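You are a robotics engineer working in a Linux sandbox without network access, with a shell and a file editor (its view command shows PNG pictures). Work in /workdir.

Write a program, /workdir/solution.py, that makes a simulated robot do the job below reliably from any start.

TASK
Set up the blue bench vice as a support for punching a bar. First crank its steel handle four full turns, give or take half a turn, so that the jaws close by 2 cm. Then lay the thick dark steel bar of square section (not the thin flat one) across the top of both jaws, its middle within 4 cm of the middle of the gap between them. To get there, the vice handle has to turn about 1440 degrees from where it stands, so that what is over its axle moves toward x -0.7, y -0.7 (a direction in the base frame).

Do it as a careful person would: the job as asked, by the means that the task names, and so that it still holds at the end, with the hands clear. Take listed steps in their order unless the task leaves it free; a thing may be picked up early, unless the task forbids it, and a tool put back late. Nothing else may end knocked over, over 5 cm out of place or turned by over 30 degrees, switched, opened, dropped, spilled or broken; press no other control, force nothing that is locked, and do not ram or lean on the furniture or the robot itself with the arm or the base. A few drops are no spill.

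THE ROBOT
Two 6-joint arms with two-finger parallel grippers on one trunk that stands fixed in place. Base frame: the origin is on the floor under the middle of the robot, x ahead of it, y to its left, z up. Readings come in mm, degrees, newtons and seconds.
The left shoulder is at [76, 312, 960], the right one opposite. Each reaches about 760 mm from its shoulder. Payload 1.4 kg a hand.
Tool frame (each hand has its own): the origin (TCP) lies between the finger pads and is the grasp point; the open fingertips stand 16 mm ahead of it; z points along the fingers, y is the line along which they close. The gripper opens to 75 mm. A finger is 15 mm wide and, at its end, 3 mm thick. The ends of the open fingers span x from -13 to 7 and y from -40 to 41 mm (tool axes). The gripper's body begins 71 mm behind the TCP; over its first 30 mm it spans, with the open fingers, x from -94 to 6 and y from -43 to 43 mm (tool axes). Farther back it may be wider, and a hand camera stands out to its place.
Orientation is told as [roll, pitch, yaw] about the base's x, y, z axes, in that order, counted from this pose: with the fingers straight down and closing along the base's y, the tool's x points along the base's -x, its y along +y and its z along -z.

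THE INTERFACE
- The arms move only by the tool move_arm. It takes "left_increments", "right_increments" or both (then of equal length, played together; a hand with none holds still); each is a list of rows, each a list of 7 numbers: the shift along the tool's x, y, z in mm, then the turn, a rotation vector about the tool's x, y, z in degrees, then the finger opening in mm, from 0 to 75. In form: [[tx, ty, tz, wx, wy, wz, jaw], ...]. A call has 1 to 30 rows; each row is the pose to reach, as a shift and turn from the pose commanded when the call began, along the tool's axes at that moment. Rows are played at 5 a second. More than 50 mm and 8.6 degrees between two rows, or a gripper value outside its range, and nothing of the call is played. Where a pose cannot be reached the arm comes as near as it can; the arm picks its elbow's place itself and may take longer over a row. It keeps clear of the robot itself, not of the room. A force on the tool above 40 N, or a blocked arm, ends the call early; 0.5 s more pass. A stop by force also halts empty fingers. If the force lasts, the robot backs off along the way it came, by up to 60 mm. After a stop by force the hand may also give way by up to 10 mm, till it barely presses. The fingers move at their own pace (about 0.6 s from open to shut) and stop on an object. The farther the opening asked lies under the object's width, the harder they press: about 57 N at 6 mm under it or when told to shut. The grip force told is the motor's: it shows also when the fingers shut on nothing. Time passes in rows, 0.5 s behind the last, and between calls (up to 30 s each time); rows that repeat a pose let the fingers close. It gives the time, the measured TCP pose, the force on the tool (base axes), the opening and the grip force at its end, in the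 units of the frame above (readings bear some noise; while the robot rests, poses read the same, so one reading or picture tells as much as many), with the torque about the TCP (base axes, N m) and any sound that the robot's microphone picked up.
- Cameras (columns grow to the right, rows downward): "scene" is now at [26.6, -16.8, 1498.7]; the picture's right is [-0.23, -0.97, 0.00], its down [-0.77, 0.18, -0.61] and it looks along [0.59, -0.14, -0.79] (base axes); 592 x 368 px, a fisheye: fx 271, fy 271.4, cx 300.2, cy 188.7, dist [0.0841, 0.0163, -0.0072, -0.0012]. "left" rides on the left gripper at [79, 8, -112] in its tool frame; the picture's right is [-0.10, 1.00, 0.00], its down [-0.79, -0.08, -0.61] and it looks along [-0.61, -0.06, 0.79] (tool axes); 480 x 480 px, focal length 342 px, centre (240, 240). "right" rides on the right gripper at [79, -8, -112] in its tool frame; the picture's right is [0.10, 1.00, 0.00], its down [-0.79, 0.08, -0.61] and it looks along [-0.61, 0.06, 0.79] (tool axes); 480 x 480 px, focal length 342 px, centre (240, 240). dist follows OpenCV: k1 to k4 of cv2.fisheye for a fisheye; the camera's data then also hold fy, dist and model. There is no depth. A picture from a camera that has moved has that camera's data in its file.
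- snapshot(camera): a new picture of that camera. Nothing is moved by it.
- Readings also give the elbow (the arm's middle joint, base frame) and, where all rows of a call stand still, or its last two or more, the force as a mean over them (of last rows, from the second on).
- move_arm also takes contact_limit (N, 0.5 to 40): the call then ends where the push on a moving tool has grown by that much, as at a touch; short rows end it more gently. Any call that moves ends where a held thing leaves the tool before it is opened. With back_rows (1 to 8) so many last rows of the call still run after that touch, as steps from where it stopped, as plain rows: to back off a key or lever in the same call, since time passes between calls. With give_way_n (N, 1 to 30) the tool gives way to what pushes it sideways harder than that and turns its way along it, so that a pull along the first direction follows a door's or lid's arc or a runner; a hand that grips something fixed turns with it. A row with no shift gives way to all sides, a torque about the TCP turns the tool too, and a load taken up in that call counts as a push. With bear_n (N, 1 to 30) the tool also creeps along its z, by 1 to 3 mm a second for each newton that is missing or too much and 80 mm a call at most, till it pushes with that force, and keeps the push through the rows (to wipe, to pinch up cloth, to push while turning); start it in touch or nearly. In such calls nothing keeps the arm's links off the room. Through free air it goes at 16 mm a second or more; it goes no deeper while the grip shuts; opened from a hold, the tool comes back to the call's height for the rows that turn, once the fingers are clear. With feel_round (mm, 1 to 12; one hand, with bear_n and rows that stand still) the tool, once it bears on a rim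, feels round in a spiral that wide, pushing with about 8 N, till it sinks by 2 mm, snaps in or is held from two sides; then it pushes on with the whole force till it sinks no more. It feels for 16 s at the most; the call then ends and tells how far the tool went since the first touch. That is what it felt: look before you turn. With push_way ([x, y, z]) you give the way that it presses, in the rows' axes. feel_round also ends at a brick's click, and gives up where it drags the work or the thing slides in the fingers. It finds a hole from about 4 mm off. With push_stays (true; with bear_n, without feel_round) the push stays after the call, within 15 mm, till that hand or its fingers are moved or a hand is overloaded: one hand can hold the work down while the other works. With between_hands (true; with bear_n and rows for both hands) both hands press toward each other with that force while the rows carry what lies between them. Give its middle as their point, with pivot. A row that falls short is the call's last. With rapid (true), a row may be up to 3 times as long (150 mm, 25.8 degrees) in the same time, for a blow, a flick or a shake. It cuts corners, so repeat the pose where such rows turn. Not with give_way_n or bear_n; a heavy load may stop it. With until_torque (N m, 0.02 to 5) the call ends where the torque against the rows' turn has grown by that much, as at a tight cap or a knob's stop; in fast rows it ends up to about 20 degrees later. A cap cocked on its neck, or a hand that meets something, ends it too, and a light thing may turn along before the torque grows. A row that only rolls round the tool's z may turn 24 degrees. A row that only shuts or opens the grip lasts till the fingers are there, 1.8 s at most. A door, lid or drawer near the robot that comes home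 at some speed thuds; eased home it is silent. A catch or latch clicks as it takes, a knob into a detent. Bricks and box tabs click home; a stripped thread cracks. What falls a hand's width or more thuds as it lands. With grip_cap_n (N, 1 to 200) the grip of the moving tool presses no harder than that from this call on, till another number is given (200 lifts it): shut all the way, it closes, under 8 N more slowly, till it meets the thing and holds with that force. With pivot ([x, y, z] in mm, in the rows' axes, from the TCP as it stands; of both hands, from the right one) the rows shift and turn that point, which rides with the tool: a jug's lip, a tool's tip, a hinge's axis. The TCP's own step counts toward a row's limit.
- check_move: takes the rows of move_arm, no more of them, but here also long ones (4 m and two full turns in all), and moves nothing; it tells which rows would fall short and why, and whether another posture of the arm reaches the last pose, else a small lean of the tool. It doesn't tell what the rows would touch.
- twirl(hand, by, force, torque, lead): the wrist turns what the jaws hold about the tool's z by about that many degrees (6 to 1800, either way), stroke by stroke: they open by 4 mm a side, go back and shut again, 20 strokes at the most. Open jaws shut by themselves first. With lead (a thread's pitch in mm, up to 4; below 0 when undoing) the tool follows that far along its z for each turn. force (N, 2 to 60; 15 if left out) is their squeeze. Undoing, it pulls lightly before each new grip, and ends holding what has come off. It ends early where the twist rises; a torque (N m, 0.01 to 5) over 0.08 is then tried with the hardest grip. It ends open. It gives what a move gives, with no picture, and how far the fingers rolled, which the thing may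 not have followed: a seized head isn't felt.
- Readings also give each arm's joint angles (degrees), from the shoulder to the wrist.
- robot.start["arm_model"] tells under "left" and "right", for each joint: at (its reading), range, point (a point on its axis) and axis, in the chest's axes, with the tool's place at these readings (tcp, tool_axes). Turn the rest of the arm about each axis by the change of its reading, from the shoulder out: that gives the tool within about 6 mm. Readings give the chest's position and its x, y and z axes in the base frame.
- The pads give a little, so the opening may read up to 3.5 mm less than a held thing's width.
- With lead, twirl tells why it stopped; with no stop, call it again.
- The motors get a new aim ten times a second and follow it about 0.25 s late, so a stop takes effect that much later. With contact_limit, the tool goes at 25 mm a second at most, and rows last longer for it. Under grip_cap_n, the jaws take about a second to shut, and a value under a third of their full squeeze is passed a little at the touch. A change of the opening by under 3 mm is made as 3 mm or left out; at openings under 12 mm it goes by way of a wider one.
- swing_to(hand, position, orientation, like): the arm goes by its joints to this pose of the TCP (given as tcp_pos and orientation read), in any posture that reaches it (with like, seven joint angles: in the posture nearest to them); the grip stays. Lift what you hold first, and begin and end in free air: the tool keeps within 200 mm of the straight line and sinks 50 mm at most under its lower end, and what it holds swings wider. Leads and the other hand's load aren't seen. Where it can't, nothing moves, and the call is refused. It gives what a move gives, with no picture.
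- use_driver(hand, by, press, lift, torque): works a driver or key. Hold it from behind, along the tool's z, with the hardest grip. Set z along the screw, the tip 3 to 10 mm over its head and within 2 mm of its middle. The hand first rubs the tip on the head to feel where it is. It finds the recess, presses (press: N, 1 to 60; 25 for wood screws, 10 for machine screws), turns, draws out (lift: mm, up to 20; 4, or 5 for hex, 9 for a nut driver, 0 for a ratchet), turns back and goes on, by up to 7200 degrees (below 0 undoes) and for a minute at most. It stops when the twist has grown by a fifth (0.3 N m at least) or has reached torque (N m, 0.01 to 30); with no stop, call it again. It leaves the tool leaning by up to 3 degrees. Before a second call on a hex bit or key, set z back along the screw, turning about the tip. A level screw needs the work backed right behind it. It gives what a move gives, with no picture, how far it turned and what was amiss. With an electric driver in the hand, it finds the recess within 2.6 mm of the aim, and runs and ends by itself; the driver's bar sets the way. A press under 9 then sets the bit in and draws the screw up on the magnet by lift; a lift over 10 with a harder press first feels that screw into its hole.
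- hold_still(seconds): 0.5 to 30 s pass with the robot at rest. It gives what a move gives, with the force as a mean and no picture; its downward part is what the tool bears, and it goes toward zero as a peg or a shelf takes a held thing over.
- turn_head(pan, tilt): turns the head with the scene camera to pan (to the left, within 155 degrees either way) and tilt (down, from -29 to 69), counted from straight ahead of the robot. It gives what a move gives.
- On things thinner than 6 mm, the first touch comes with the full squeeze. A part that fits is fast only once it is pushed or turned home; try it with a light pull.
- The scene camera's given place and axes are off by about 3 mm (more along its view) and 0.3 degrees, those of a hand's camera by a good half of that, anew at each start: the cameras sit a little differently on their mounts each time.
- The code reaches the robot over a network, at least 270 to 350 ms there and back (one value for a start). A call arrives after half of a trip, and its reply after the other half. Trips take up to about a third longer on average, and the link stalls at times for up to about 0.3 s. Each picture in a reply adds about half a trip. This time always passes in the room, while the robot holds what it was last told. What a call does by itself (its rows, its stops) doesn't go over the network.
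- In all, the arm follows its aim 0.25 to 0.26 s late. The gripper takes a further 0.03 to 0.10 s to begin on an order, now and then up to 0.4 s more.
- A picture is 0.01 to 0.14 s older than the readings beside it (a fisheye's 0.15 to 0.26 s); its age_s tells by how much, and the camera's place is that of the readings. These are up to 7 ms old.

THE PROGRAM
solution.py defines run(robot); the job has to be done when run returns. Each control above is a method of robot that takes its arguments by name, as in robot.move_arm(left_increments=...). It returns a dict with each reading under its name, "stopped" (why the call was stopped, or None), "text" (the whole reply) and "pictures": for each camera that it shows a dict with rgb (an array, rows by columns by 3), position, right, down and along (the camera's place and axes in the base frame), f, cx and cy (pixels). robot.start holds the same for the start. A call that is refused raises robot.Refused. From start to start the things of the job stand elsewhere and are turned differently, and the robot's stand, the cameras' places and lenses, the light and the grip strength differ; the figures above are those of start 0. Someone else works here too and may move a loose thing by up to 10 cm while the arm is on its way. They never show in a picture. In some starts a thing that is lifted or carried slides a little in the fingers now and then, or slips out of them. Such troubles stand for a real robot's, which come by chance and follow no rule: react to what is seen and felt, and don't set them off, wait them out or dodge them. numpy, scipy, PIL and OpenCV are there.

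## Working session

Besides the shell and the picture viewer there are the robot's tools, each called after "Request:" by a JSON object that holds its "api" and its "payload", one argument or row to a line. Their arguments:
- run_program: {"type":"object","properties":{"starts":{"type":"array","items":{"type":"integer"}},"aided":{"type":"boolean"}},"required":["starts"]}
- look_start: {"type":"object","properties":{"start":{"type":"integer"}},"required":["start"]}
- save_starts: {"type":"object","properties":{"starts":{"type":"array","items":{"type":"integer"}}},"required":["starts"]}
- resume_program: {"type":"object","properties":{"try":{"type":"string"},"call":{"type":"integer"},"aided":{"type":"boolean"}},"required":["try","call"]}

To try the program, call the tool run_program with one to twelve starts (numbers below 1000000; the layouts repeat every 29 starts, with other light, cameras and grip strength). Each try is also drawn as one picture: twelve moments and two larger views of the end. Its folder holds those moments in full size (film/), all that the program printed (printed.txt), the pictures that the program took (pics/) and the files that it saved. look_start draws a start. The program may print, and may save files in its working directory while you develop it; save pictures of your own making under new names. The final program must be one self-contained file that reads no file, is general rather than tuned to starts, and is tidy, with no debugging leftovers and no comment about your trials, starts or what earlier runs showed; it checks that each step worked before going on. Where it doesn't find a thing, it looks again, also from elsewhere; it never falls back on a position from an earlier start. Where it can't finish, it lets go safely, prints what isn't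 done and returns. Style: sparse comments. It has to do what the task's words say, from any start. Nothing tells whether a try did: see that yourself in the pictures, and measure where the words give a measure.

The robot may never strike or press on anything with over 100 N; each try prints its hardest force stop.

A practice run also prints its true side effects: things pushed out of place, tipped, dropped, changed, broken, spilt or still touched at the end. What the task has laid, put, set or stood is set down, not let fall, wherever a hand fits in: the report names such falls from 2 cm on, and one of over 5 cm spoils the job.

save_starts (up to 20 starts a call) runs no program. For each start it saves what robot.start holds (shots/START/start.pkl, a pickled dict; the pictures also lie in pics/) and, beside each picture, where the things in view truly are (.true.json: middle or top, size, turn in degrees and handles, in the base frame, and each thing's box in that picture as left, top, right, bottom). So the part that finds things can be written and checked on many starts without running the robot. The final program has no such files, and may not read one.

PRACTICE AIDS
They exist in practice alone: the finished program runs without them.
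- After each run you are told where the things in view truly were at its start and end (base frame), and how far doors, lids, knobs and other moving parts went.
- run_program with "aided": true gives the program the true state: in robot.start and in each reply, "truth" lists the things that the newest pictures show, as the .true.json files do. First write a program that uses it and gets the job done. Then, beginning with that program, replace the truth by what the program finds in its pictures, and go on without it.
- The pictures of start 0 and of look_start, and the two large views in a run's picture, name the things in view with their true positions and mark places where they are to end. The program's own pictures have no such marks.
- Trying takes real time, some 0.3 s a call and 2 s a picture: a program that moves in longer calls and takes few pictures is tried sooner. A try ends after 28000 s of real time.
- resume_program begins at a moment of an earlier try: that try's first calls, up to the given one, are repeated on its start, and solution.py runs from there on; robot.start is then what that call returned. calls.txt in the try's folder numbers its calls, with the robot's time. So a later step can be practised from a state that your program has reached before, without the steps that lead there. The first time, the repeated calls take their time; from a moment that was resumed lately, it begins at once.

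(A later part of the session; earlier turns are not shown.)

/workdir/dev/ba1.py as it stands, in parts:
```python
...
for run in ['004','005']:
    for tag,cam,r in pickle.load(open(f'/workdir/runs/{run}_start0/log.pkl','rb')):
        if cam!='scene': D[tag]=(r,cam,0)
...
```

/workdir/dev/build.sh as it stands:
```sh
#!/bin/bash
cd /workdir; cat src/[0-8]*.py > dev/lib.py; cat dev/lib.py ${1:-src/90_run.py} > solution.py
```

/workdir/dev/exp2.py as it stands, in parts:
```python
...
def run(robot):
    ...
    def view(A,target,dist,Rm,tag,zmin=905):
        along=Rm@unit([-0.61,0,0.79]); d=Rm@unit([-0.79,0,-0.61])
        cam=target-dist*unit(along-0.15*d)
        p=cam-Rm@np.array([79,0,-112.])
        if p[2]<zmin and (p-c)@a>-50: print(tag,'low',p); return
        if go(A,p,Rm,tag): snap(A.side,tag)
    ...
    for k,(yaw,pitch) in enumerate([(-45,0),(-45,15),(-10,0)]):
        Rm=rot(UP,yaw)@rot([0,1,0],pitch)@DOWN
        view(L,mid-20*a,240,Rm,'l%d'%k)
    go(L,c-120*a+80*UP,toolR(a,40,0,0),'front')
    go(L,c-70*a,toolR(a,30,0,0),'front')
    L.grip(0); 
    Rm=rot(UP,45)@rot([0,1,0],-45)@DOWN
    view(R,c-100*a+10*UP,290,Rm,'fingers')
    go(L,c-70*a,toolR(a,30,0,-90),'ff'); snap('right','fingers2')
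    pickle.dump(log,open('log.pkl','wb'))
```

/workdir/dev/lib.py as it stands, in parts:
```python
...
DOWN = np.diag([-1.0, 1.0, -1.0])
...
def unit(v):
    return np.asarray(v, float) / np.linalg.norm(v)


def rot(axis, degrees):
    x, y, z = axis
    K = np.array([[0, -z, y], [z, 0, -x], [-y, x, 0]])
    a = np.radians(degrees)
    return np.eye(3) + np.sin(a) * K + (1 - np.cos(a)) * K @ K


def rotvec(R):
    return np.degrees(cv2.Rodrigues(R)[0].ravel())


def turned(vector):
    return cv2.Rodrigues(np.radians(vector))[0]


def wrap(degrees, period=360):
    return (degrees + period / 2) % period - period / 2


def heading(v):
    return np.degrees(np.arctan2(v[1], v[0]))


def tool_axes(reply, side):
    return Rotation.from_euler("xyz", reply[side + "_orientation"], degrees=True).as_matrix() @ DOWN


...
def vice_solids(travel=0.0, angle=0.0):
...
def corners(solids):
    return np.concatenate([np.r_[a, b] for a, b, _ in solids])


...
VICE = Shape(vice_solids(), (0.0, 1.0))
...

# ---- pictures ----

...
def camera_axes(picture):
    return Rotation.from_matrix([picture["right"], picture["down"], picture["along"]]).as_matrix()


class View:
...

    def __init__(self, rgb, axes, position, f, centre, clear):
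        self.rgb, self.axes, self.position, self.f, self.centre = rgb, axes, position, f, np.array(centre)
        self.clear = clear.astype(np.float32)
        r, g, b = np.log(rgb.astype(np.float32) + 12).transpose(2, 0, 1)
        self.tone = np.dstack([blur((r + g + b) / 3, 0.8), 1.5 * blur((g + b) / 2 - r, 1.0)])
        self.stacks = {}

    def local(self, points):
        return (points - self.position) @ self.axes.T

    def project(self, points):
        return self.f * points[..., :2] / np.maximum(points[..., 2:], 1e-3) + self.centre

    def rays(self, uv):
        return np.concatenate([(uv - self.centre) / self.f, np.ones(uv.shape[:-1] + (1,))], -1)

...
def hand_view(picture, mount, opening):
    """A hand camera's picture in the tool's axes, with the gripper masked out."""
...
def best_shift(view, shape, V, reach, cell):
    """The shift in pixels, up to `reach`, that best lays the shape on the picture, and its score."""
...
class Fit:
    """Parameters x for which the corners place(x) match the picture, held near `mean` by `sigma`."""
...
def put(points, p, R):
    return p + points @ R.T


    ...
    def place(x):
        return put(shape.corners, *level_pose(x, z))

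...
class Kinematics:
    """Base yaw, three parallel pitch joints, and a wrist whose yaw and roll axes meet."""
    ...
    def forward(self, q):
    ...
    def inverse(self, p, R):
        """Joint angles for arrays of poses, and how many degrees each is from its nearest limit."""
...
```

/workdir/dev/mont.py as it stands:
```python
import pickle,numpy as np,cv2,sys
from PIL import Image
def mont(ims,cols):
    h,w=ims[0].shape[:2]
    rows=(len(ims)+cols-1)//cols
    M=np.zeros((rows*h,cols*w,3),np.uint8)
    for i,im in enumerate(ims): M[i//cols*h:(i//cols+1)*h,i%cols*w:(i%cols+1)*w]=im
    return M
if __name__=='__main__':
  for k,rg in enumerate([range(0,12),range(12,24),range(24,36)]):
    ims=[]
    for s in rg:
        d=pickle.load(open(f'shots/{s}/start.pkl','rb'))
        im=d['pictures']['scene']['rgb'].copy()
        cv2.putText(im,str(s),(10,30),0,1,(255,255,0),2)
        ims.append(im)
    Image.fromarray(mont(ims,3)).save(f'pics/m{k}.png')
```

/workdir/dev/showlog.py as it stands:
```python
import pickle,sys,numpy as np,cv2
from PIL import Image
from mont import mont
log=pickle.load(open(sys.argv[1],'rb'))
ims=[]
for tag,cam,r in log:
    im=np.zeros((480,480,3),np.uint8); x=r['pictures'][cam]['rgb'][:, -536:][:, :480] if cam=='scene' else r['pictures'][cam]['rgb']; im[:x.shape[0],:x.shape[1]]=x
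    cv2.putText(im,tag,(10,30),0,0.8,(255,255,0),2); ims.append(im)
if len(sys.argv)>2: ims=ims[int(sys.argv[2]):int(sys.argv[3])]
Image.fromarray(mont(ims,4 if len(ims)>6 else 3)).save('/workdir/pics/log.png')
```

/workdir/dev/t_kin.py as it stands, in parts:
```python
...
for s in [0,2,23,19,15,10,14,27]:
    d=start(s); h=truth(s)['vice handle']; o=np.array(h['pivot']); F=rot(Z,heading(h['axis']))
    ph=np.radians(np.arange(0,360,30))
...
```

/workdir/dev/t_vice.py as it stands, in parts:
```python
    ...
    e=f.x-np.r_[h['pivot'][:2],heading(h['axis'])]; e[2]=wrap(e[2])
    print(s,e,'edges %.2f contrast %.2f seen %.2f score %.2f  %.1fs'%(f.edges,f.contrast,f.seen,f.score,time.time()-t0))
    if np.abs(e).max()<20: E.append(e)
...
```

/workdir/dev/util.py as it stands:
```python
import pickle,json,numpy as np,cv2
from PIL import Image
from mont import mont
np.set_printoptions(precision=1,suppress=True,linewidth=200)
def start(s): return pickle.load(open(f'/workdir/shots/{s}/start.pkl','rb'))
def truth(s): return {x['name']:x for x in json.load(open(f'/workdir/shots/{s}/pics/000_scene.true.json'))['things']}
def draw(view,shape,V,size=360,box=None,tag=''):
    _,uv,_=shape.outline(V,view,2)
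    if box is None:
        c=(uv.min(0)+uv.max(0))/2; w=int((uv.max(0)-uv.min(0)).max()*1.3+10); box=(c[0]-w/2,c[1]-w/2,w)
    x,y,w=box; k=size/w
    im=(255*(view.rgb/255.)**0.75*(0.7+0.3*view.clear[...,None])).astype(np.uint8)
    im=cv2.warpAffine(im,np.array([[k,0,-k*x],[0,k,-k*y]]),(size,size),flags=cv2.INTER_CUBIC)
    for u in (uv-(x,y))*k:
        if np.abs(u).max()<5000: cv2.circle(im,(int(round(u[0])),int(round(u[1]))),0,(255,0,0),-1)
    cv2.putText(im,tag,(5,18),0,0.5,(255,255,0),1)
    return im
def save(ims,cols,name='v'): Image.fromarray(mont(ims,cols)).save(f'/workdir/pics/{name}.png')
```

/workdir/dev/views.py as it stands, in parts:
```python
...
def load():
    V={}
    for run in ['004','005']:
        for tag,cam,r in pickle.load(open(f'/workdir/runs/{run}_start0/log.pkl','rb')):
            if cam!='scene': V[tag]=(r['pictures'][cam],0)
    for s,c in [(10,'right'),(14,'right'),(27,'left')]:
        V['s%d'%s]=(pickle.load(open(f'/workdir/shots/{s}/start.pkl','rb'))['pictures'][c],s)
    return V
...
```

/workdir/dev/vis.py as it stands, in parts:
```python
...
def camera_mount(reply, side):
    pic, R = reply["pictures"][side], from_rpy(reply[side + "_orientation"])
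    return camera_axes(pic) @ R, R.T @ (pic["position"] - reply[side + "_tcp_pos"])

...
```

```bash
cd /workdir/src && cat >> 20_views.py <<'E'
def fit_hand(view, shape, place, p, R, more=(), more_sigma=(), slack=1.0):
    """Fit where a hand read as (p, R) truly is to a thing whose corners are place(more).

    The fit's x holds the hand's turn and shift, then `more`.
    """
    def seen(x):
        return (place(x[6:]) - p - x[3:6]) @ turned(x[:3]) @ R

    camera, along = p + R @ view.position, R @ view.axes[2]
    mean, sigma = np.r_[np.zeros(6), more], np.r_[[3.5 * slack] * 3, [9 * slack] * 3, more_sigma]

    def swung(Q, depth):
        return np.r_[rotvec(Q), camera + Q @ (p - camera + depth * along) - p, more]

    tried = []
    for roll, depth in product((-7, -3.5, 0, 3.5, 7), (-14, 0, 14)):
        Q = rot(along, roll * slack)
        V = view.local(seen(swung(Q, depth * slack)))
        score, shift = best_shift(view, shape, V, 80 * slack, 4)
        uv = view.project(V.mean(0)).clip(100, 380)
        before, after = (unit(Q @ R @ (view.rays(pixel) @ view.axes)) for pixel in (uv, uv + shift))
        tried.append((score, swung(turned(np.degrees(np.cross(after, before))) @ Q, depth * slack)))
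    tried.sort(key=lambda entry: -entry[0])
    fits = [Fit(view, shape, seen, x, mean, sigma, (8, 6, 4, 3, 2, 2, 1.5, 1, 1)) for _, x in tried[:5]]
    return max(fits, key=lambda fit: fit.score - 0.003 * (((fit.x - mean) / sigma) ** 2).sum())


E
cd ../dev; cat ../src/[0-8]*.py > lib.py; cat > t_hand.py <<'E'
from lib import *
from util import *
import time
D={}
for run in ['004','005']:
    for tag,cam,r in pickle.load(open(f'/workdir/runs/{run}_start0/log.pkl','rb')):
        if cam!='scene' and tag not in('fingers2',): D[tag]=(r,cam,0)
for s,c in [(10,'right'),(14,'right'),(27,'left'),(39,'right'),(5,'left'),(9,'left'),(19,'left')]:
    D['s%d'%s]=(start(s),c,s)
ims=[]
for k,(r,c,s) in D.items():
    d=start(s); R0=tool_axes(d,c); p0=d['pictures'][c]
    mount=camera_axes(p0)@R0,R0.T@(p0['position']-d[c+'_tcp_pos'])
    pic=r['pictures'][c]; R=camera_axes(pic).T@mount[0]; p=pic['position']-R@mount[1]
    v=hand_view(pic,mount,0 if k=='shut' else 75)
    h=truth(s)['vice handle']; o=np.array(h['pivot']); F=rot(Z,heading(h['axis']))
    t0=time.time()
    f=fit_hand(v,VICE,lambda m:put(corners(vice_solids(*m)),o,F),p,R,(0,0),(2,3))
    print(k,f.x,'tool',R.T@f.x[:3],R.T@f.x[3:6],'edges %.2f contrast %.2f seen %.2f score %.2f  %.1fs'%(f.edges,f.contrast,f.seen,f.score,time.time()-t0))
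    ims.append(draw(v,VICE,f.V,320,(0,0,480),k))
save(ims,5)
E
python3 t_hand.py
```

```text
l3 [ 3.  -1.6  0.2  5.4 -5.   2.5  3.2  0.2] tool [-3.1  0.9  1.2] [-7.7  0.1  0.8] edges 0.79 contrast 0.32 seen 0.98 score 0.96  0.7s
f0 [ 2.2 -1.9  1.1  1.8 -2.5  4.8 -0.6 -0. ] tool [-2.7  0.2  1.6] [-5.7 -0.4 -0.7] edges 0.86 contrast 0.28 seen 0.77 score 1.01  0.6s
f1 [ 1.8 -2.   1.1 -2.2 -4.6  2.6 -0.2 -0.1] tool [ 0.2 -2.3  1.8] [ 4.7 -3.1  0.2] edges 0.66 contrast 0.37 seen 0.82 score 0.85  0.8s
f2 [ 0.8 -2.2  0.3  1.2  4.9 11.2  0.9 -0.4] tool [-1.   1.   1.9] [ 4.1  9.7 -6.3] edges 0.61 contrast 0.26 seen 0.93 score 0.76  0.8s
f3 [ 1.5 -1.9  1.3  0.6 -4.7  7.1 -0.1 -0. ] tool [-2.1 -0.3  1.8] [-8.  -2.9  0.9] edges 0.78 contrast 0.27 seen 0.88 score 0.93  0.5s
shut [ 1.5 -1.8  1.6  0.5 -5.2  7.1  0.2 -0. ] tool [-2.3 -0.2  1.7] [-8.1 -3.2  1.2] edges 0.75 contrast 0.31 seen 0.76 score 0.92  0.5s
side [  1.7   4.8  -3.2  -0.3 -10.5   0.6  -0.   -0.1] tool [-1.8  2.2  5.3] [ 5.8 -7.2 -4.9] edges 0.77 contrast 0.40 seen 0.56 score 0.97  0.5s
fingers [  1.5   3.2  -4.1   3.1  -3.1 -13.8  -2.5   0.2] tool [0.7 1.2 5.3] [ 9.9 -4.3  9.7] edges 0.72 contrast 0.41 seen 0.33 score 0.93  0.7s
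s10 [ 2.5  1.8 -2.2 -2.8 -1.3 -2.1  0.7  1.9] tool [-2.5  1.8  2.2] [ 2.8 -1.3  2.1] edges 0.78 contrast 0.50 seen 0.33 score 1.01  0.5s
s14 [-0.3  1.4 -2.2  0.2 -1.4  1.  -0.5 -1.1] tool [0.3 1.4 2.2] [-0.2 -1.4 -1. ] edges 0.77 contrast 0.38 seen 0.68 score 0.96  0.5s
s27 [-1.5  2.3  4.8  5.9  0.2 -3.6  1.6  2.3] tool [ 1.5  2.3 -4.7] [-5.9  0.3  3.6] edges 0.64 contrast 0.47 seen 0.55 score 0.86  0.8s
s39 [ 2.1  2.7 -3.2 -2.5 -0.9  5.5  0.5  0.1] tool [-2.   2.7  3.2] [ 2.5 -0.9 -5.5] edges 0.73 contrast 0.44 seen 0.36 score 0.94  0.8s
s5 [-6.8 -4.3 -7.5 -4.2 18.3 18.8  0.6  3.4] tool [ 6.8 -4.4  7.5] [  4.2  18.5 -18.6] edges 0.45 contrast 0.50 seen 0.79 score 0.68  0.6s
s9 [  8.1  -5.9  -3.3  -3.  -12.5  18.7  -1.5   0.4] tool [-8.1 -5.9  3.3] [  3.1 -12.7 -18.6] edges 0.37 contrast 0.22 seen 0.58 score 0.50  0.6s
s19 [-3.  -5.3  3.4 -6.1 -2.1 22.4 -2.   1.1] tool [ 3.  -5.4 -3.4] [  6.2  -2.2 -22.4] edges 0.36 contrast 0.42 seen 0.64 score 0.57  0.6s
```

```bash
cd /workdir/src && cat > 40_arm.py <<'E'
def between(a, b, step=40.0, swing=7.0):
    """Poses from just after a up to b, along the straight way."""
    w = rotvec(b[1] @ a[1].T)
    n = int(max(np.linalg.norm(b[0] - a[0]) / step, np.linalg.norm(w) / swing)) + 1
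    return [(a[0] + (b[0] - a[0]) * k / n, turned(w * k / n) @ a[1]) for k in range(1, n + 1)]


class Arm:
    """One arm, moved in true poses: `shift` and `twist` are what its readings are off by."""

    def __init__(self, robot, side):
        self.robot, self.side, self.kin = robot, side, Kinematics(robot.start, side)
        self.shift, self.twist, self.sag, self.jaw = np.zeros(3), np.eye(3), np.zeros(3), 75.0
        self.note(robot.start)
        self.aim = self.p, self.R
        picture = robot.start["pictures"][side]
        self.mount = camera_axes(picture) @ self.R, self.R.T @ (picture["position"] - self.p)

    def note(self, reply):
        self.p, self.R = np.array(reply[self.side + "_tcp_pos"], float), tool_axes(reply, self.side)
        self.q = np.array(reply[self.side + "_joint angles"], float)
        self.force, self.opening = np.array(reply[self.side + "_force"], float), reply[self.side + "_opening"]

    @property
    def pose(self):
        return self.p + self.shift, self.twist @ self.R

    def send(self, aims, **options):
        """Play commanded poses; tells why the arm stopped early, if it did."""
        for first in range(0, len(aims), 30):
            part, (p0, R0) = aims[first:first + 30], self.aim
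            rows = [np.r_[R0.T @ (p - p0), rotvec(R0.T @ R), self.jaw].tolist() for p, R in part]
            reply = self.robot.move_arm(**{self.side + "_increments": rows}, **options)
            self.note(reply)
            self.aim = part[-1]
            DEBUG(self, reply)
            if reply["stopped"]:
                self.aim = self.p + self.sag, self.R
                return reply["stopped"]
        return None

    def follow(self, poses, step=40.0, **options):
        aims = [self.aim]
        for p, R in poses:
            aims += between(aims[-1], (p - self.shift + self.sag, self.twist.T @ R), step)
        return self.send(aims[1:], **options)

    def settle(self, p, R, within=2.0):
        """Go to a pose and take out what the soft joints leave over."""
        for _ in range(4):
            if self.follow([(p, R)], 20.0):
                return False
            miss = p - self.pose[0]
            if np.linalg.norm(miss) < within:
                break
            self.sag = (self.sag + 0.8 * miss).clip(-20, 20)
        return np.linalg.norm(miss) < within + 5

    def swing(self, q):
        """Go to joint angles along the straight way between the angles."""
        n = int(np.abs(q - self.q).max() / 2) + 1
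        way = [self.kin.forward(self.q + (q - self.q) * k / n)[:2] for k in range(1, n + 1)]
        aims = [self.aim]
        for (p, R), following in zip(way, way[1:] + [None]):
            if following is None or len(between(aims[-1], (following[0] + self.sag, following[1]))) > 1:
                aims += between(aims[-1], (p + self.sag, R))
        return self.send(aims[1:])

    def grip(self, jaw, **options):
        self.jaw = jaw
        return self.send([self.aim], **options)

    def look(self):
        picture = self.robot.snapshot(camera=self.side)["pictures"][self.side]
        return hand_view(picture, self.mount, self.opening)

    def adopt(self, fit):
        self.twist, self.shift = turned(fit.x[:3]), fit.x[3:6].copy()


E
cd ../dev; cat > exp3.py <<'E'
import pickle
np.set_printoptions(precision=1, suppress=True, linewidth=200)
def DEBUG(A,r):
    print('  t',r['time'],A.side,'miss',F.T@(A.p-A.aim[0]),rotvec(A.R@A.aim[1].T),'F',F.T@A.force,'open',A.opening,r['stopped'], [ (t['now']) for t in r.get('truth',[]) if 'vice' in t['name']])
def run(robot):
    global F
    T={x['name']:x for x in robot.start['truth']}
    h=T['vice handle']; o=np.array(h['pivot']); F=rot(Z,heading(h['axis']))
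    L,Rr=Arm(robot,'left'),Arm(robot,'right')
    log=[]
    for A,s in ((L,1),(Rr,-1)):
        q,m=A.kin.inverse(A.kin.base*[1,1,0]+rot(Z,s*60)@[210,0,1070],rot(Z,s*60)@rot(Y,-25)@DOWN); print(q,m)
        A.swing(q)
    robot.turn_head(pan=5,tilt=52); log.append(('park','scene',robot.snapshot(camera='scene')))
    A=L
    R=F@rot(Z,-10)@rot(Y,20)@rot(X,-105)@np.c_[-Z,Y,X]@rot(Y,-15)
    tip=np.array([-1,0,16.])
    def at(u,ang,r=56): return put(np.array([u,0,0])+r*rot(X,ang)@Y,o,F)-R@tip,R
    A.jaw=0
    q,m=A.kin.inverse(at(-70,0,0)[0]+150*Z,rot(F@Y,20)@R); print(q,m); A.swing(q)
    A.follow([at(-70,0,0)])
    def loc(tag,travel=0,angle=0):
        r=robot.snapshot(camera=A.side); log.append((tag,A.side,r))
        v=hand_view(r['pictures'][A.side],A.mount,A.opening)
        f=fit_hand(v,VICE,lambda m:put(corners(vice_solids(*m)),o,F),A.p,A.R,(travel,angle),(0.5,8))
        print(tag,F.T@f.x[:3],F.T@f.x[3:6],f.x[6:],'edges %.2f contrast %.2f seen %.2f'%(f.edges,f.contrast,f.seen),[ (t['now']) for t in r.get('truth',[]) if 'vice' in t['name']])
        return f
    A.adopt(loc('far'))
    A.settle(*at(-50,0,0)); f=loc('mid'); A.adopt(f)
    for a in range(-30,331,45):
        A.follow([at(-50,b) for b in range(a-30,a+1,15)]); loc('air%d'%a)
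    A.settle(*at(-50,-30))
    A.follow([at(-10,-30)],10)
    a0=-30
    for a in list(range(0,361,45))+[720]:
        if A.follow([at(-10+b/72,b) for b in range(a0+15,a+1,15)]): break
        a0=a
        loc('crank%d'%a,a/72,a+12)
    A.follow([at(-10+10,a0-20),at(-50,a0-20)],10)
    log.append(('end','scene',robot.snapshot(camera='scene')))
    pickle.dump(log,open('log.pkl','wb'))
E
./build.sh dev/exp3.py
```

```text
(no output)
```

Request:
{"api": "run_program", "payload": {
  "starts": [0],
  "aided": true
}}

```text
start 0: the program ran to its end; ended at 93 s after 54 calls; force stops 0; side effects: none; picture: runs/006_start0/film.png
truly, at the start (base frame, mm): vice handle middle [550.0, 172.0, 810.0], turned to -0.0 degrees (shut 0.0, open 2448.0); square steel bar middle [507.0, -153.0, 771.0], turned 62.0 degrees; vice jaw middle [610.0, 111.0, 825.0], slid to -0.0 (shut 0.0, open 34.0); work gloves middle [375.0, 729.0, 973.0], turned 35.0 degrees; top tool cabinet drawer middle [219.0, 784.0, 872.0], slid to 0.0 (shut 0.0, open 375.0); second tool cabinet drawer middle [219.0, 784.0, 779.0], slid to 0.0 (shut 0.0, open 375.0); third tool cabinet drawer middle [219.0, 784.0, 685.0], slid to 0.0 (shut 0.0, open 375.0)
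truly, at the end (base frame, mm): vice handle middle [553.0, 168.0, 810.0], turned to 343.9 degrees (shut 0.0, open 2448.0); square steel bar middle [507.0, -153.0, 771.0], turned 62.0 degrees; vice jaw middle [614.0, 108.0, 825.0], slid to 4.8 (shut 0.0, open 34.0); open tin of paste wax middle [813.0, 177.0, 769.0], turned -45.0 degrees; foam waxing pad middle [884.0, 262.0, 776.0]; spanner middle [841.0, -21.0, 764.0], turned 30.0 degrees; safety goggles middle [979.0, 117.0, 797.0], turned -40.0 degrees
truly, parts that move: vice handle turns from 0 (shut) to 2448 (open) degrees: -0 at the start, -0 to 343.9 on the way, 343.9 at the end; vice jaw slides from 0 (shut) to 34 (open) mm: -0 at the start, -0 to 4.8 on the way, 4.8 at the end; top tool cabinet drawer slides from 0 (shut) to 375 (open) mm: 0 at the start, 0 to 0 on the way, 0 at the end; second tool cabinet drawer slides from 0 (shut) to 375 (open) mm: 0 at the start, 0 to 0 on the way, 0 at the end; third tool cabinet drawer slides from 0 (shut) to 375 (open) mm: 0 at the start, 0 to 0 on the way, 0 at the end
1] [0.1 1.  0.3] F [ 0.3 -0.8 -2.3] open 0.0 None [-0.0, -0.0]
  t 51.9 left miss [-1.2 -4.3 -7.9] [0.1 1.  0.3] F [ 0.1 -1.7 -3.6] open 0.0 None [-0.0, -0.0]
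  t 53.0 left miss [-0.8 -4.  -8.9] [0.1 1.  0.3] F [ 0.8 -1.3 -2.9] open 0.0 None [-0.0, -0.0]
  t 54.8 left miss [-1.9  0.4  4.5] [ 0.3 -0.8 -0.1] F [-2.3 -3.5  3.2] open 0.0 None [0.0, 0.0]
  t 56.1 left miss [ -4.8  -6.1 -19.6] [0.1 2.8 0.2] F [ 1.4  0.3 -6. ] open 0.0 None [1.6, 0.0]
crank0 [ 4.  -5.1 -9.7] [ 14.3 -18.7  23.8] [0.1 9.5] edges 0.27 contrast 0.63 seen 0.56 [1.6, 0.0]
  t 59.1 left miss [ -9.1   0.7 -28.3] [1.3 4.4 1.5] F [ 2.   4.1 -7.3] open 0.0 None [36.7, 0.5]
crank45 [ 1.4  0.9 -4.8] [ -1.9 -21.1   3.2] [ 0.5 57.3] edges 0.30 contrast 0.40 seen 0.79 [36.7, 0.5]
  t 62.8 left miss [-10.5  13.2 -23.5] [2.4 3.3 3.6] F [-0.1  6.5 -5.6] open 0.0 None [81.2, 1.1]
crank90 [ 2.9 -0.2  1.5] [1.4 0.1 1.4] [  2.  101.1] edges 0.52 contrast 0.27 seen 0.68 [81.2, 1.1]
  t 65.8 left miss [-5.  21.3 -5.4] [ 2.1 -0.   4.2] F [ 0.8  5.4 -2.6] open 0.0 None [121.3, 1.7]
crank135 [ 2.4 -1.2  1.5] [ 0.7 -0.7  3. ] [  2.1 148.3] edges 0.53 contrast 0.33 seen 0.89 [122.5, 1.7]
  t 69.1 left miss [ 3.2 16.1 15.8] [ 0.4 -3.4  2.1] F [-1.3  1.9  5.1] open 0.0 None [152.8, 2.1]
crank180 [ 1.8 -0.4  1.5] [4.2 1.3 6.2] [  2.2 185.2] edges 0.55 contrast 0.52 seen 0.79 [152.8, 2.1]
  t 72.1 left miss [ 4.9 -2.5 24.2] [-1.8 -3.9 -2. ] F [-4.9 -4.9  6.6] open 0.0 None [203.0, 2.8]
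crank225 [ 1.6 -0.7  1.3] [ 2.4 -4.1  7.7] [  2.7 239.9] edges 0.58 contrast 0.44 seen 0.76 [203.0, 2.8]
  t 75.4 left miss [ -2.6 -40.4  41.2] [ -6.2  -5.6 -12.6] F [-20.5 -17.   16.8] open 0.0 None [205.7, 2.9]
crank270 [ 2.  -2.   0.6] [ 2.3 -8.8  5.2] [  3.3 286.6] edges 0.58 contrast 0.46 seen 0.72 [205.7, 2.9]
  t 78.5 left miss [ -8.4 -78.5  30.8] [-10.4  -0.3 -19.4] F [-17.9 -21.4  12.2] open 0.0 None [205.7, 2.9]
crank315 [ 0.5 -0.5 -1.5] [ 1.9 -4.1  5.1] [  4.3 327.6] edges 0.56 contrast 0.26 seen 0.62 [205.7, 2.9]
  t 81.1 left miss [-10.3 -91.2  -4.2] [-11.    7.9 -17.6] F [ -8.5 -15.4   0.4] open 0.0 None [205.7, 2.9]
crank360 [ 2.  -0.3 -2.1] [ 6.3 -3.4  0.2] [  5.1 376.1] edges 0.59 contrast 0.44 seen 0.64 [205.7, 2.9]
  t 88.0 left miss [ -8.8 -36.2 -31.1] [-2.3  7.1 -4.1] F [-1.6 -5.5 -5. ] open 0.0 None [333.2, 4.6]
crank720 [ 2.7  0.9 -4.3] [ 6.6 -1.9  5. ] [ 10.  732.8] edges 0.42 contrast 0.44 seen 0.59 [333.3, 4.6]
  t 92.5 left miss [-0.2 -2.  -7. ] [0.  1.5 0.4] F [ 1.8 -0.7  0.1] open 0.0 None [343.9, 4.8]
```

```bash
cd /workdir; head -42 runs/006_start0/printed.txt | cut -c1-150; python3 dev/showlog.py runs/006_start0/log.pkl 11 23
```

```text
[-60.  -22.7   0.  102.5  75.3  90.    0. ] 12.717830888920844
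  t 2.7 left miss [-0.   0.3  0.3] [-0.2  0.4 -0.4] F [0.9 4.3 4.8] open 75.0 None [-0.0, -0.0]
[-60.  -22.7   0.  102.4  75.3  90.   -0. ] 12.693372094678637
  t 6.4 right miss [0.7 0.8 2. ] [ 0.2  0.2 -0. ] F [3.4 1.1 3.6] open 75.0 None [-0.0, -0.0]
[ -4.2  14.4   0.  108.3  18.8  60.8  65. ] 53.02305703941411
  t 12.7 left miss [-1.9  1.6  3.7] [ 0.5 -0.6  0.4] F [0.8 1.9 3. ] open 0.0 None [-0.0, -0.0]
  t 14.4 left miss [ 0.8 -0.   0.7] [0.7 0.2 0. ] F [0.1 0.2 1.5] open 0.0 None [-0.0, -0.0]
far [ 2.5 -0.9  0.9] [ 0.7 -3.6  4.2] [-0.3  0.3] edges 0.72 contrast 0.32 seen 0.81 [-0.0, -0.0]
  t 17.0 left miss [-1.7  1.2  3.8] [ 0.3 -0.8  0.1] F [-2.5 -0.9  1.5] open 0.0 None [-0.0, -0.0]
  t 18.1 left miss [-1.5 -0.   2.9] [ 0.1 -0.4 -0.1] F [-2.1 -1.6  2.4] open 0.0 None [-0.0, -0.0]
mid [ 2.4 -0.7  1.3] [ 0.6 -2.   4.4] [ 0.3 -0. ] edges 0.70 contrast 0.33 seen 0.82 [-0.0, -0.0]
  t 21.5 left miss [-1.6 -5.4 -9.2] [0.1 1.4 0.3] F [ 0.6 -2.6 -3.7] open 0.0 None [-0.0, -0.0]
air-30 [2.3 0.2 1. ] [ 5.7 -2.2  2.6] [0.  0.1] edges 0.78 contrast 0.29 seen 0.25 [-0.0, -0.0]
  t 24.8 left miss [ 2.2 -0.2 -3.3] [0.3 0.  0.3] F [ 2.9  2.8 -4.4] open 0.0 None [-0.0, -0.0]
air15 [2.5 0.1 2. ] [ 3.3 -3.9  1.9] [-0.  -0.5] edges 0.83 contrast 0.32 seen 0.40 [-0.0, -0.0]
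  t 28.0 left miss [ 0.3  1.  -3.7] [ 0.1 -0.  -0.2] F [ 2.5  3.  -2.7] open 0.0 None [-0.0, -0.0]
air60 [ 1.6 -1.2 -1.1] [ 5.3  1.7 -0.3] [0.1 0.9] edges 0.63 contrast 0.26 seen 0.60 [-0.0, -0.0]
  t 31.3 left miss [-1.6 -0.5 -5.9] [ 0.1  0.8 -0.1] F [ 2.4  3.1 -2.6] open 0.0 None [-0.0, -0.0]
air105 [ 2.3 -1.   1.4] [ 1.8 -0.7  1.3] [-0.   0.8] edges 0.64 contrast 0.30 seen 0.88 [-0.0, -0.0]
  t 34.7 left miss [0.9 1.3 3.4] [ 0.2 -0.4 -0.2] F [0.4 1.3 2.3] open 0.0 None [-0.0, -0.0]
air150 [ 2.2 -0.9  1.4] [3.2 0.1 3.3] [-0.2 -0.3] edges 0.63 contrast 0.39 seen 0.87 [-0.0, -0.0]
  t 37.7 left miss [-2.1 -1.9  0.6] [ 0.2  0.4 -0.1] F [-1.1 -0.1  3.4] open 0.0 None [-0.0, -0.0]
air195 [ 2.3 -1.3  1.3] [ 0.7 -1.5  3.8] [-0.4  1. ] edges 0.67 contrast 0.37 seen 0.88 [-0.0, -0.0]
  t 41.0 left miss [2.2 0.5 4.1] [ 0.3 -0.5  0.3] F [-1.5 -2.1  3.4] open 0.0 None [-0.0, -0.0]
air240 [ 2.8 -0.7  1.7] [ 0.8 -4.8  5. ] [-0.1  0.4] edges 0.67 contrast 0.44 seen 0.66 [-0.0, -0.0]
  t 44.3 left miss [1.8 0.3 5.1] [ 0.3 -0.6  0.4] F [ 0.3 -2.4  3.3] open 0.0 None [-0.0, -0.0]
air285 [ 2.3 -0.3  1.1] [ 2.5 -4.   4.5] [-0.3 -0.2] edges 0.72 contrast 0.43 seen 0.42 [-0.0, -0.0]
  t 47.7 left miss [-0.5 -4.1 -7.2] [0.1 1.  0.3] F [ 1.3 -1.1 -2.7] open 0.0 None [-0.0, -0.0]
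air330 [2.4 0.1 0.9] [ 6.1 -2.4  2.6] [-0.1  0.1] edges 0.77 contrast 0.29 seen 0.28 [-0.0, -0.0]
  t 50.8 left miss [-0.5 -3.8 -7.1] [0.1 1.  0.3] F [ 0.3 -0.8 -2.3] open 0.0 None [-0.0, -0.0]
  t 51.9 left miss [-1.2 -4.3 -7.9] [0.1 1.  0.3] F [ 0.1 -1.7 -3.6] open 0.0 None [-0.0, -0.0]
  t 53.0 left miss [-0.8 -4.  -8.9] [0.1 1.  0.3] F [ 0.8 -1.3 -2.9] open 0.0 None [-0.0, -0.0]
  t 54.8 left miss [-1.9  0.4  4.5] [ 0.3 -0.8 -0.1] F [-2.3 -3.5  3.2] open 0.0 None [0.0, 0.0]
  t 56.1 left miss [ -4.8  -6.1 -19.6] [0.1 2.8 0.2] F [ 1.4  0.3 -6. ] open 0.0 None [1.6, 0.0]
crank0 [ 4.  -5.1 -9.7] [ 14.3 -18.7  23.8] [0.1 9.5] edges 0.27 contrast 0.63 seen 0.56 [1.6, 0.0]
  t 59.1 left miss [ -9.1   0.7 -28.3] [1.3 4.4 1.5] F [ 2.   4.1 -7.3] open 0.0 None [36.7, 0.5]
crank45 [ 1.4  0.9 -4.8] [ -1.9 -21.1   3.2] [ 0.5 57.3] edges 0.30 contrast 0.40 seen 0.79 [36.7, 0.5]
  t 62.8 left miss [-10.5  13.2 -23.5] [2.4 3.3 3.6] F [-0.1  6.5 -5.6] open 0.0 None [81.2, 1.1]
crank90 [ 2.9 -0.2  1.5] [1.4 0.1 1.4] [  2.  101.1] edges 0.52 contrast 0.27 seen 0.68 [81.2, 1.1]
  t 65.8 left miss [-5.  21.3 -5.4] [ 2.1 -0.   4.2] F [ 0.8  5.4 -2.6] open 0.0 None [121.3, 1.7]
crank135 [ 2.4 -1.2  1.5] [ 0.7 -0.7  3. ] [  2.1 148.3] edges 0.53 contrast 0.33 seen 0.89 [122.5, 1.7]
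  t 69.1 left miss [ 3.2 16.1 15.8] [ 0.4 -3.4  2.1] F [-1.3  1.9  5.1] open 0.0 None [152.8, 2.1]
```

View /workdir/pics/log.png

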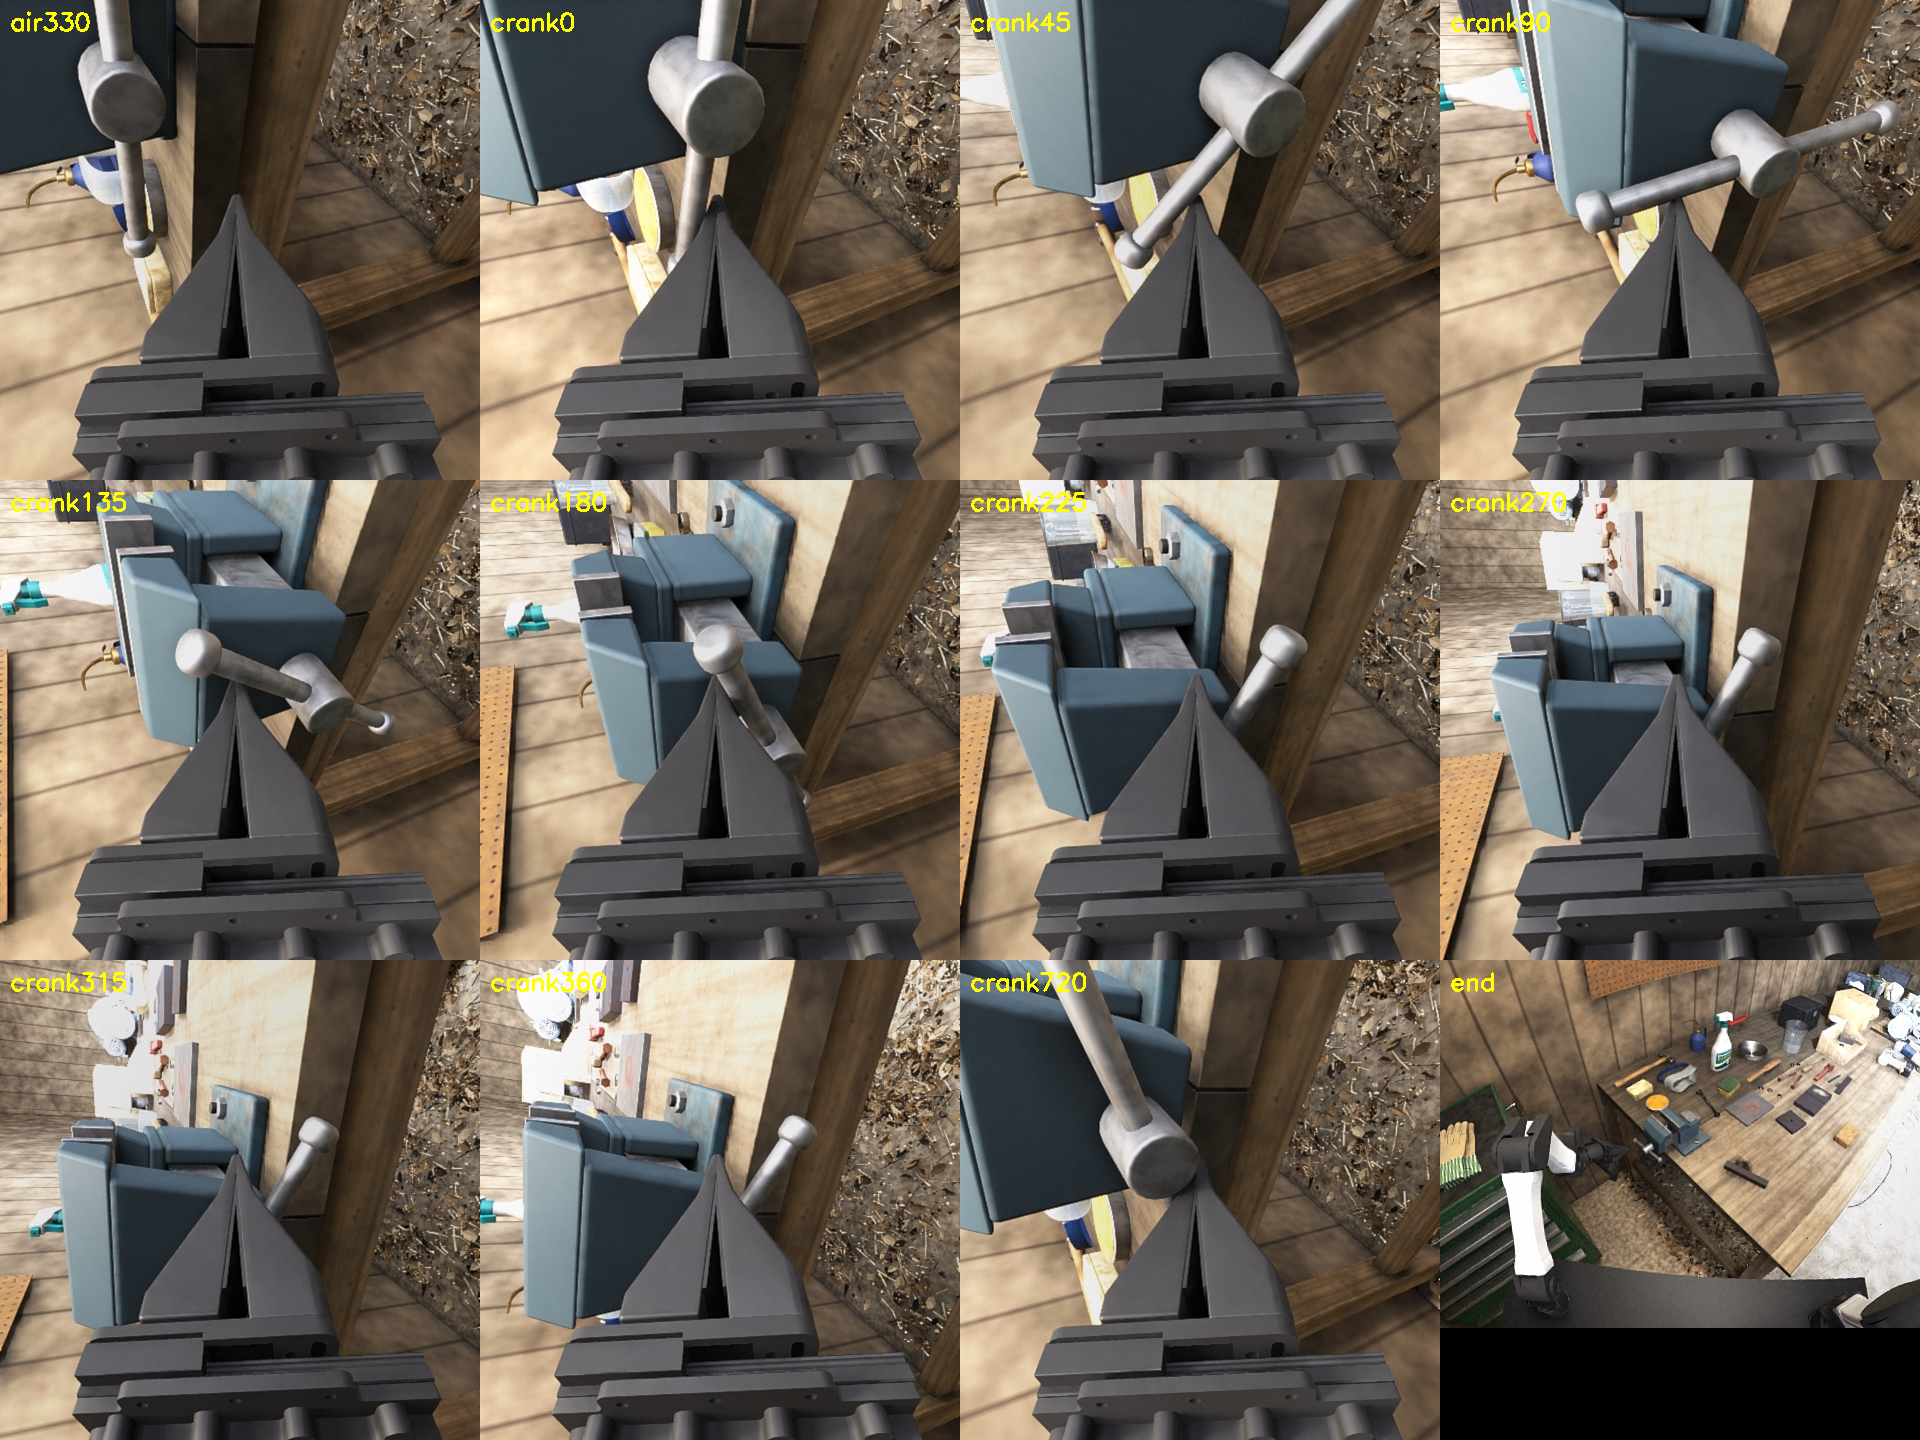

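```bash
cd /workdir/dev; cat > exp4.py <<'E'
import pickle
np.set_printoptions(precision=1, suppress=True, linewidth=200)
CALLS=[]
def DEBUG(A,r):
    A.truth=[t['now'] for t in r.get('truth',[]) if 'vice' in t['name']]
    CALLS.append((A.side,A.aim,A.p,A.R,A.q,A.force,r[A.side+'_ft_torque'],A.truth,r['stopped']))
def run(robot):
    T={x['name']:x for x in robot.start['truth']}
    h=T['vice handle']; o=np.array(h['pivot']); F=rot(Z,heading(h['axis']))
    L,Rr=Arm(robot,'left'),Arm(robot,'right')
    log=[]
    for A,s in ((L,1),(Rr,-1)):
        q,m=A.kin.inverse(A.kin.base*[1,1,0]+rot(Z,s*60)@[210,0,1070],rot(Z,s*60)@rot(Y,-25)@DOWN)
        A.swing(q)
    robot.turn_head(pan=heading(o),tilt=55); log.append(('park','scene',robot.snapshot(camera='scene')))
    A=L; y,p,r=-10,20,-105
    if o[1]<-200: A=Rr; y,p,r=20,15,-150
    if o[1]>400: y,p,r=-20,15,-150
    R=F@rot(Z,y)@rot(Y,p)@rot(X,r)@np.c_[-Z,Y,X]@rot(Y,-15)
    tip=np.array([-2,0,8.])
    def at(u,ang,r=58,t=0): return put(rot(X,ang)@[u,r,t],o,F)-R@tip,R
    A.jaw=0
    q,m=A.kin.inverse(at(-80,0,0)[0]+150*Z,rot(F@Y,20)@R); print(q,m); A.swing(q)
    A.follow([at(-70,135,40)])
    def loc(tag,travel=0,angle=0):
        r=robot.snapshot(camera=A.side); log.append((tag,A.side,r))
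        v=hand_view(r['pictures'][A.side],A.mount,A.opening)
        f=fit_hand(v,VICE,lambda m:put(corners(vice_solids(*m)),o,F),A.p,A.R,(travel,angle),(3,12))
        print(tag,F.T@f.x[:3],F.T@f.x[3:6],f.x[6:],'edges %.2f contrast %.2f seen %.2f'%(f.edges,f.contrast,f.seen),A.truth)
        return f
    A.adopt(loc('far'))
    A.settle(*at(-55,140)); A.adopt(loc('mid'))
    A.follow([at(-18,140)],10)
    lead=np.array([2.,5,15]); phi=140
    for k in range(24):
        to=phi+30; travel=max(0,to-170)/72
        if A.follow([at(-18+travel+lead[0],b,58+lead[1],lead[2]) for b in (phi+10,phi+20,to)]): break
        p,Rm=A.pose; t=(p+Rm@tip-o)@F
        phi=to+wrap(heading(t[1:])-to)
        e=np.array([-18+travel-t[0],58-np.hypot(*t[1:]),np.radians(to-phi)*58])
        print(k,'phi %.0f'%(phi-180),'e',e,'lead',lead,'F',rot(X,-phi)@F.T@A.force,A.truth)
        lead=(lead+0.6*e).clip([-8,-15,0],[15,30,50])
        if k%6==5: loc('c%d'%k,(phi-170)/72,phi+10)
    A.follow([at(-18+travel,phi-15),at(-60,phi-15)],10)
    loc('end',(phi-170)/72,phi+10)
    pickle.dump(log,open('log.pkl','wb')); pickle.dump(CALLS,open('calls.pkl','wb'))
E
./build.sh dev/exp4.py
```

```text
(no output)
```

Request:
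{"api": "run_program", "payload": {
  "starts": [0],
  "aided": true
}}

```text
start 0: the program ran to its end; ended at 69 s after 41 calls; force stops 0; side effects: none; picture: runs/007_start0/film.png
truly, at the start (base frame, mm): vice handle middle [550.0, 172.0, 810.0], turned to -0.0 degrees (shut 0.0, open 2448.0); square steel bar middle [507.0, -153.0, 771.0], turned 62.0 degrees; vice jaw middle [610.0, 111.0, 825.0], slid to -0.0 (shut 0.0, open 34.0); work gloves middle [375.0, 729.0, 973.0], turned 35.0 degrees; top tool cabinet drawer middle [219.0, 784.0, 872.0], slid to 0.0 (shut 0.0, open 375.0); second tool cabinet drawer middle [219.0, 784.0, 779.0], slid to 0.0 (shut 0.0, open 375.0); third tool cabinet drawer middle [219.0, 784.0, 685.0], slid to 0.0 (shut 0.0, open 375.0)
truly, at the end (base frame, mm): vice handle middle [556.0, 165.0, 810.0], turned to 682.3 degrees (shut 0.0, open 2448.0); square steel bar middle [507.0, -153.0, 771.0], turned 62.0 degrees; vice jaw middle [617.0, 104.0, 825.0], slid to 9.5 (shut 0.0, open 34.0); open tin of paste wax middle [813.0, 177.0, 769.0], turned -45.0 degrees; foam waxing pad middle [884.0, 262.0, 776.0]; spanner middle [841.0, -21.0, 764.0], turned 30.0 degrees
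truly, parts that move: vice handle turns from 0 (shut) to 2448 (open) degrees: -0 at the start, -0 to 682.3 on the way, 682.3 at the end; vice jaw slides from 0 (shut) to 34 (open) mm: -0 at the start, -0 to 9.5 on the way, 9.5 at the end; top tool cabinet drawer slides from 0 (shut) to 375 (open) mm: 0 at the start, 0 to 0 on the way, 0 at the end; second tool cabinet drawer slides from 0 (shut) to 375 (open) mm: 0 at the start, 0 to 0 on the way, 0 at the end; third tool cabinet drawer slides from 0 (shut) to 375 (open) mm: 0 at the start, 0 to 0 on the way, 0 at the end
0.37 seen 0.88 [-0.0, -0.0]
0 phi -5 e [-3.5 -4.7 -5.2] lead [ 2.  5. 15.] F [-1.6  0.5 -3. ] [0.2, 0.0]
1 phi 21 e [-4.2 -0.4  3.9] lead [-0.1  2.2 11.9] F [-3.   2.3 -6.5] [29.0, 0.4]
2 phi 48 e [-2.9  2.6  3.4] lead [-2.6  2.  14.2] F [-3.2 -0.6 -6.8] [58.3, 0.8]
3 phi 76 e [-0.3  5.9  1.5] lead [-4.4  3.5 16.3] F [-2.  -1.4 -4.8] [90.0, 1.3]
4 phi 106 e [2.4 6.  0.4] lead [-4.6  7.1 17.2] F [-3.4 -4.8 -4.7] [118.5, 1.6]
5 phi 130 e [ 5.1 -2.   6.4] lead [-3.1 10.6 17.4] F [-0.5 -0.3 -4.8] [136.8, 1.9]
c5 [ 1.6 -0.1 -5.5] [ 3.9 -3.7  0.7] [ -2.6 315.5] edges 0.53 contrast 0.44 seen 0.38 [136.8, 1.9]
6 phi 157 e [ 5.7 -2.2  2.6] lead [-0.1  9.5 21.2] F [ 0.3  1.6 -6. ] [162.2, 2.3]
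7 phi 185 e [5.  1.5 2.7] lead [ 3.4  8.2 22.8] F [ 0.4  2.4 -6. ] [195.3, 2.7]
8 phi 214 e [5.4 4.8 0.3] lead [ 6.4  9.  24.4] F [ 0.1 -0.7 -8.2] [229.0, 3.2]
9 phi 249 e [ 1.4  2.4 -4.3] lead [ 9.6 11.9 24.5] F [-0.5 -1.3 -4.8] [264.7, 3.7]
10 phi 285 e [-5.  -2.5 -6.6] lead [10.5 13.4 22. ] F [ 1.7 -3.8 -4.7] [298.6, 4.1]
11 phi 315 e [-5.2  0.   0.3] lead [ 7.4 11.9 18. ] F [-3.2 -2.1 -4.6] [323.5, 4.5]
c11 [ 2.4 -0.7  2. ] [1.4 0.5 4.5] [  5.6 503.8] edges 0.61 contrast 0.40 seen 0.85 [323.5, 4.5]
12 phi 345 e [-6.5  1.4 -0.1] lead [ 4.3 11.9 18.1] F [-3.9 -0.7 -4.2] [348.2, 4.8]
13 phi 374 e [-7.5  0.3  0.6] lead [ 0.4 12.7 18.1] F [-3.1  1.2 -5.7] [381.5, 5.3]
14 phi 405 e [-5.3  4.1 -0.4] lead [-4.2 12.9 18.4] F [-2.7 -0.9 -7. ] [416.4, 5.8]
15 phi 441 e [ 0.5  0.  -6. ] lead [-7.3 15.4 18.2] F [-3.  -4.7 -5.5] [452.8, 6.3]
16 phi 471 e [ 4.2 -2.3 -0.7] lead [-7.  15.4 14.6] F [-2.1 -1.9 -4.3] [480.2, 6.7]
17 phi 491 e [ 5.8 -4.7 10.1] lead [-4.5 14.  14.2] F [-1.1 -0.2 -5.1] [496.9, 6.9]
c17 [ 2.5  0.3 -6.2] [ 9.6 -5.4  2.1] [  8.  676.2] edges 0.50 contrast 0.43 seen 0.37 [496.9, 6.9]
18 phi 516 e [ 6.2 -2.7  5.1] lead [-1.  11.1 20.3] F [-0.3  0.3 -5.6] [520.6, 7.2]
19 phi 545 e [5.4 0.9 1.8] lead [ 2.7  9.6 23.3] F [ 1.3  3.5 -7.3] [554.8, 7.7]
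20 phi 573 e [5.7 4.  1.4] lead [ 6.  10.1 24.4] F [ 0.4  1.2 -8.2] [587.7, 8.2]
21 phi 607 e [ 0.2  1.6 -4.1] lead [ 9.4 12.5 25.2] F [-0.4 -0.2 -5.2] [623.7, 8.7]
22 phi 645 e [-4.9 -2.7 -7.7] lead [ 9.5 13.5 22.8] F [ 0.6 -4.1 -4.5] [658.2, 9.1]
23 phi 673 e [-4.8 -0.1  1.7] lead [ 6.6 11.9 18.2] F [-2.5 -1.4 -4.4] [682.0, 9.5]
c23 [ 2.3 -0.6  2. ] [1.2 0.4 4.8] [ 10.5 862.1] edges 0.62 contrast 0.39 seen 0.85 [682.0, 9.5]
end [ 2.3 -0.5  1.3] [ 3.6 -2.9  2.8] [ 10.5 862.1] edges 0.66 contrast 0.33 seen 0.95 [682.3, 9.5]
```

```bash
cd /workdir/dev; cat > t_stiff.py <<'E'
from lib import *
from util import *
import sys
C=pickle.load(open(sys.argv[1],'rb')); d=start(int(sys.argv[2]))
rows=[]
for side,aim,p,R,q,f,tq,tr,st in C:
    K=Kinematics(d,side)
    p1,R1,pts,ax=K.forward(q)
    qa,_=K.inverse(aim[0],aim[1]); qm,_=K.inverse(p,R)
    J=np.c_[np.cross(ax,p1-pts)/1000,ax]
    tau=J@np.r_[f,tq]
    rows.append(np.r_[np.radians((qm-qa)[K.joints]),tau,p1-p])
rows=np.array(rows)
np.set_printoptions(precision=3)
print('fk err',np.abs(rows[:,12:]).max(0))
for j in range(6):
    A=np.c_[rows[:,6+j],np.ones(len(rows))]; x=np.linalg.lstsq(A,rows[:,j],rcond=None)[0]
    print(j,'kp %.1f'%(1/x[0]),'offset deg %.2f'%np.degrees(x[1]),'res deg %.2f'%np.degrees(np.std(A@x-rows[:,j])),'range deg %.1f'%np.degrees(np.ptp(rows[:,j])))
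E
python3 t_stiff.py ../runs/007_start0/calls.pkl 0
```

```text
fk err [0.53  0.442 0.697]
0 kp 109.6 offset deg 0.01 res deg 0.23 range deg 2.4
1 kp 79.4 offset deg 0.04 res deg 0.43 range deg 3.7
2 kp 92.0 offset deg 0.16 res deg 0.20 range deg 2.2
3 kp 32.8 offset deg 0.48 res deg 1.27 range deg 6.0
4 kp 28.8 offset deg -0.06 res deg 1.10 range deg 6.7
5 kp 30.6 offset deg -0.20 res deg 0.49 range deg 2.2
```

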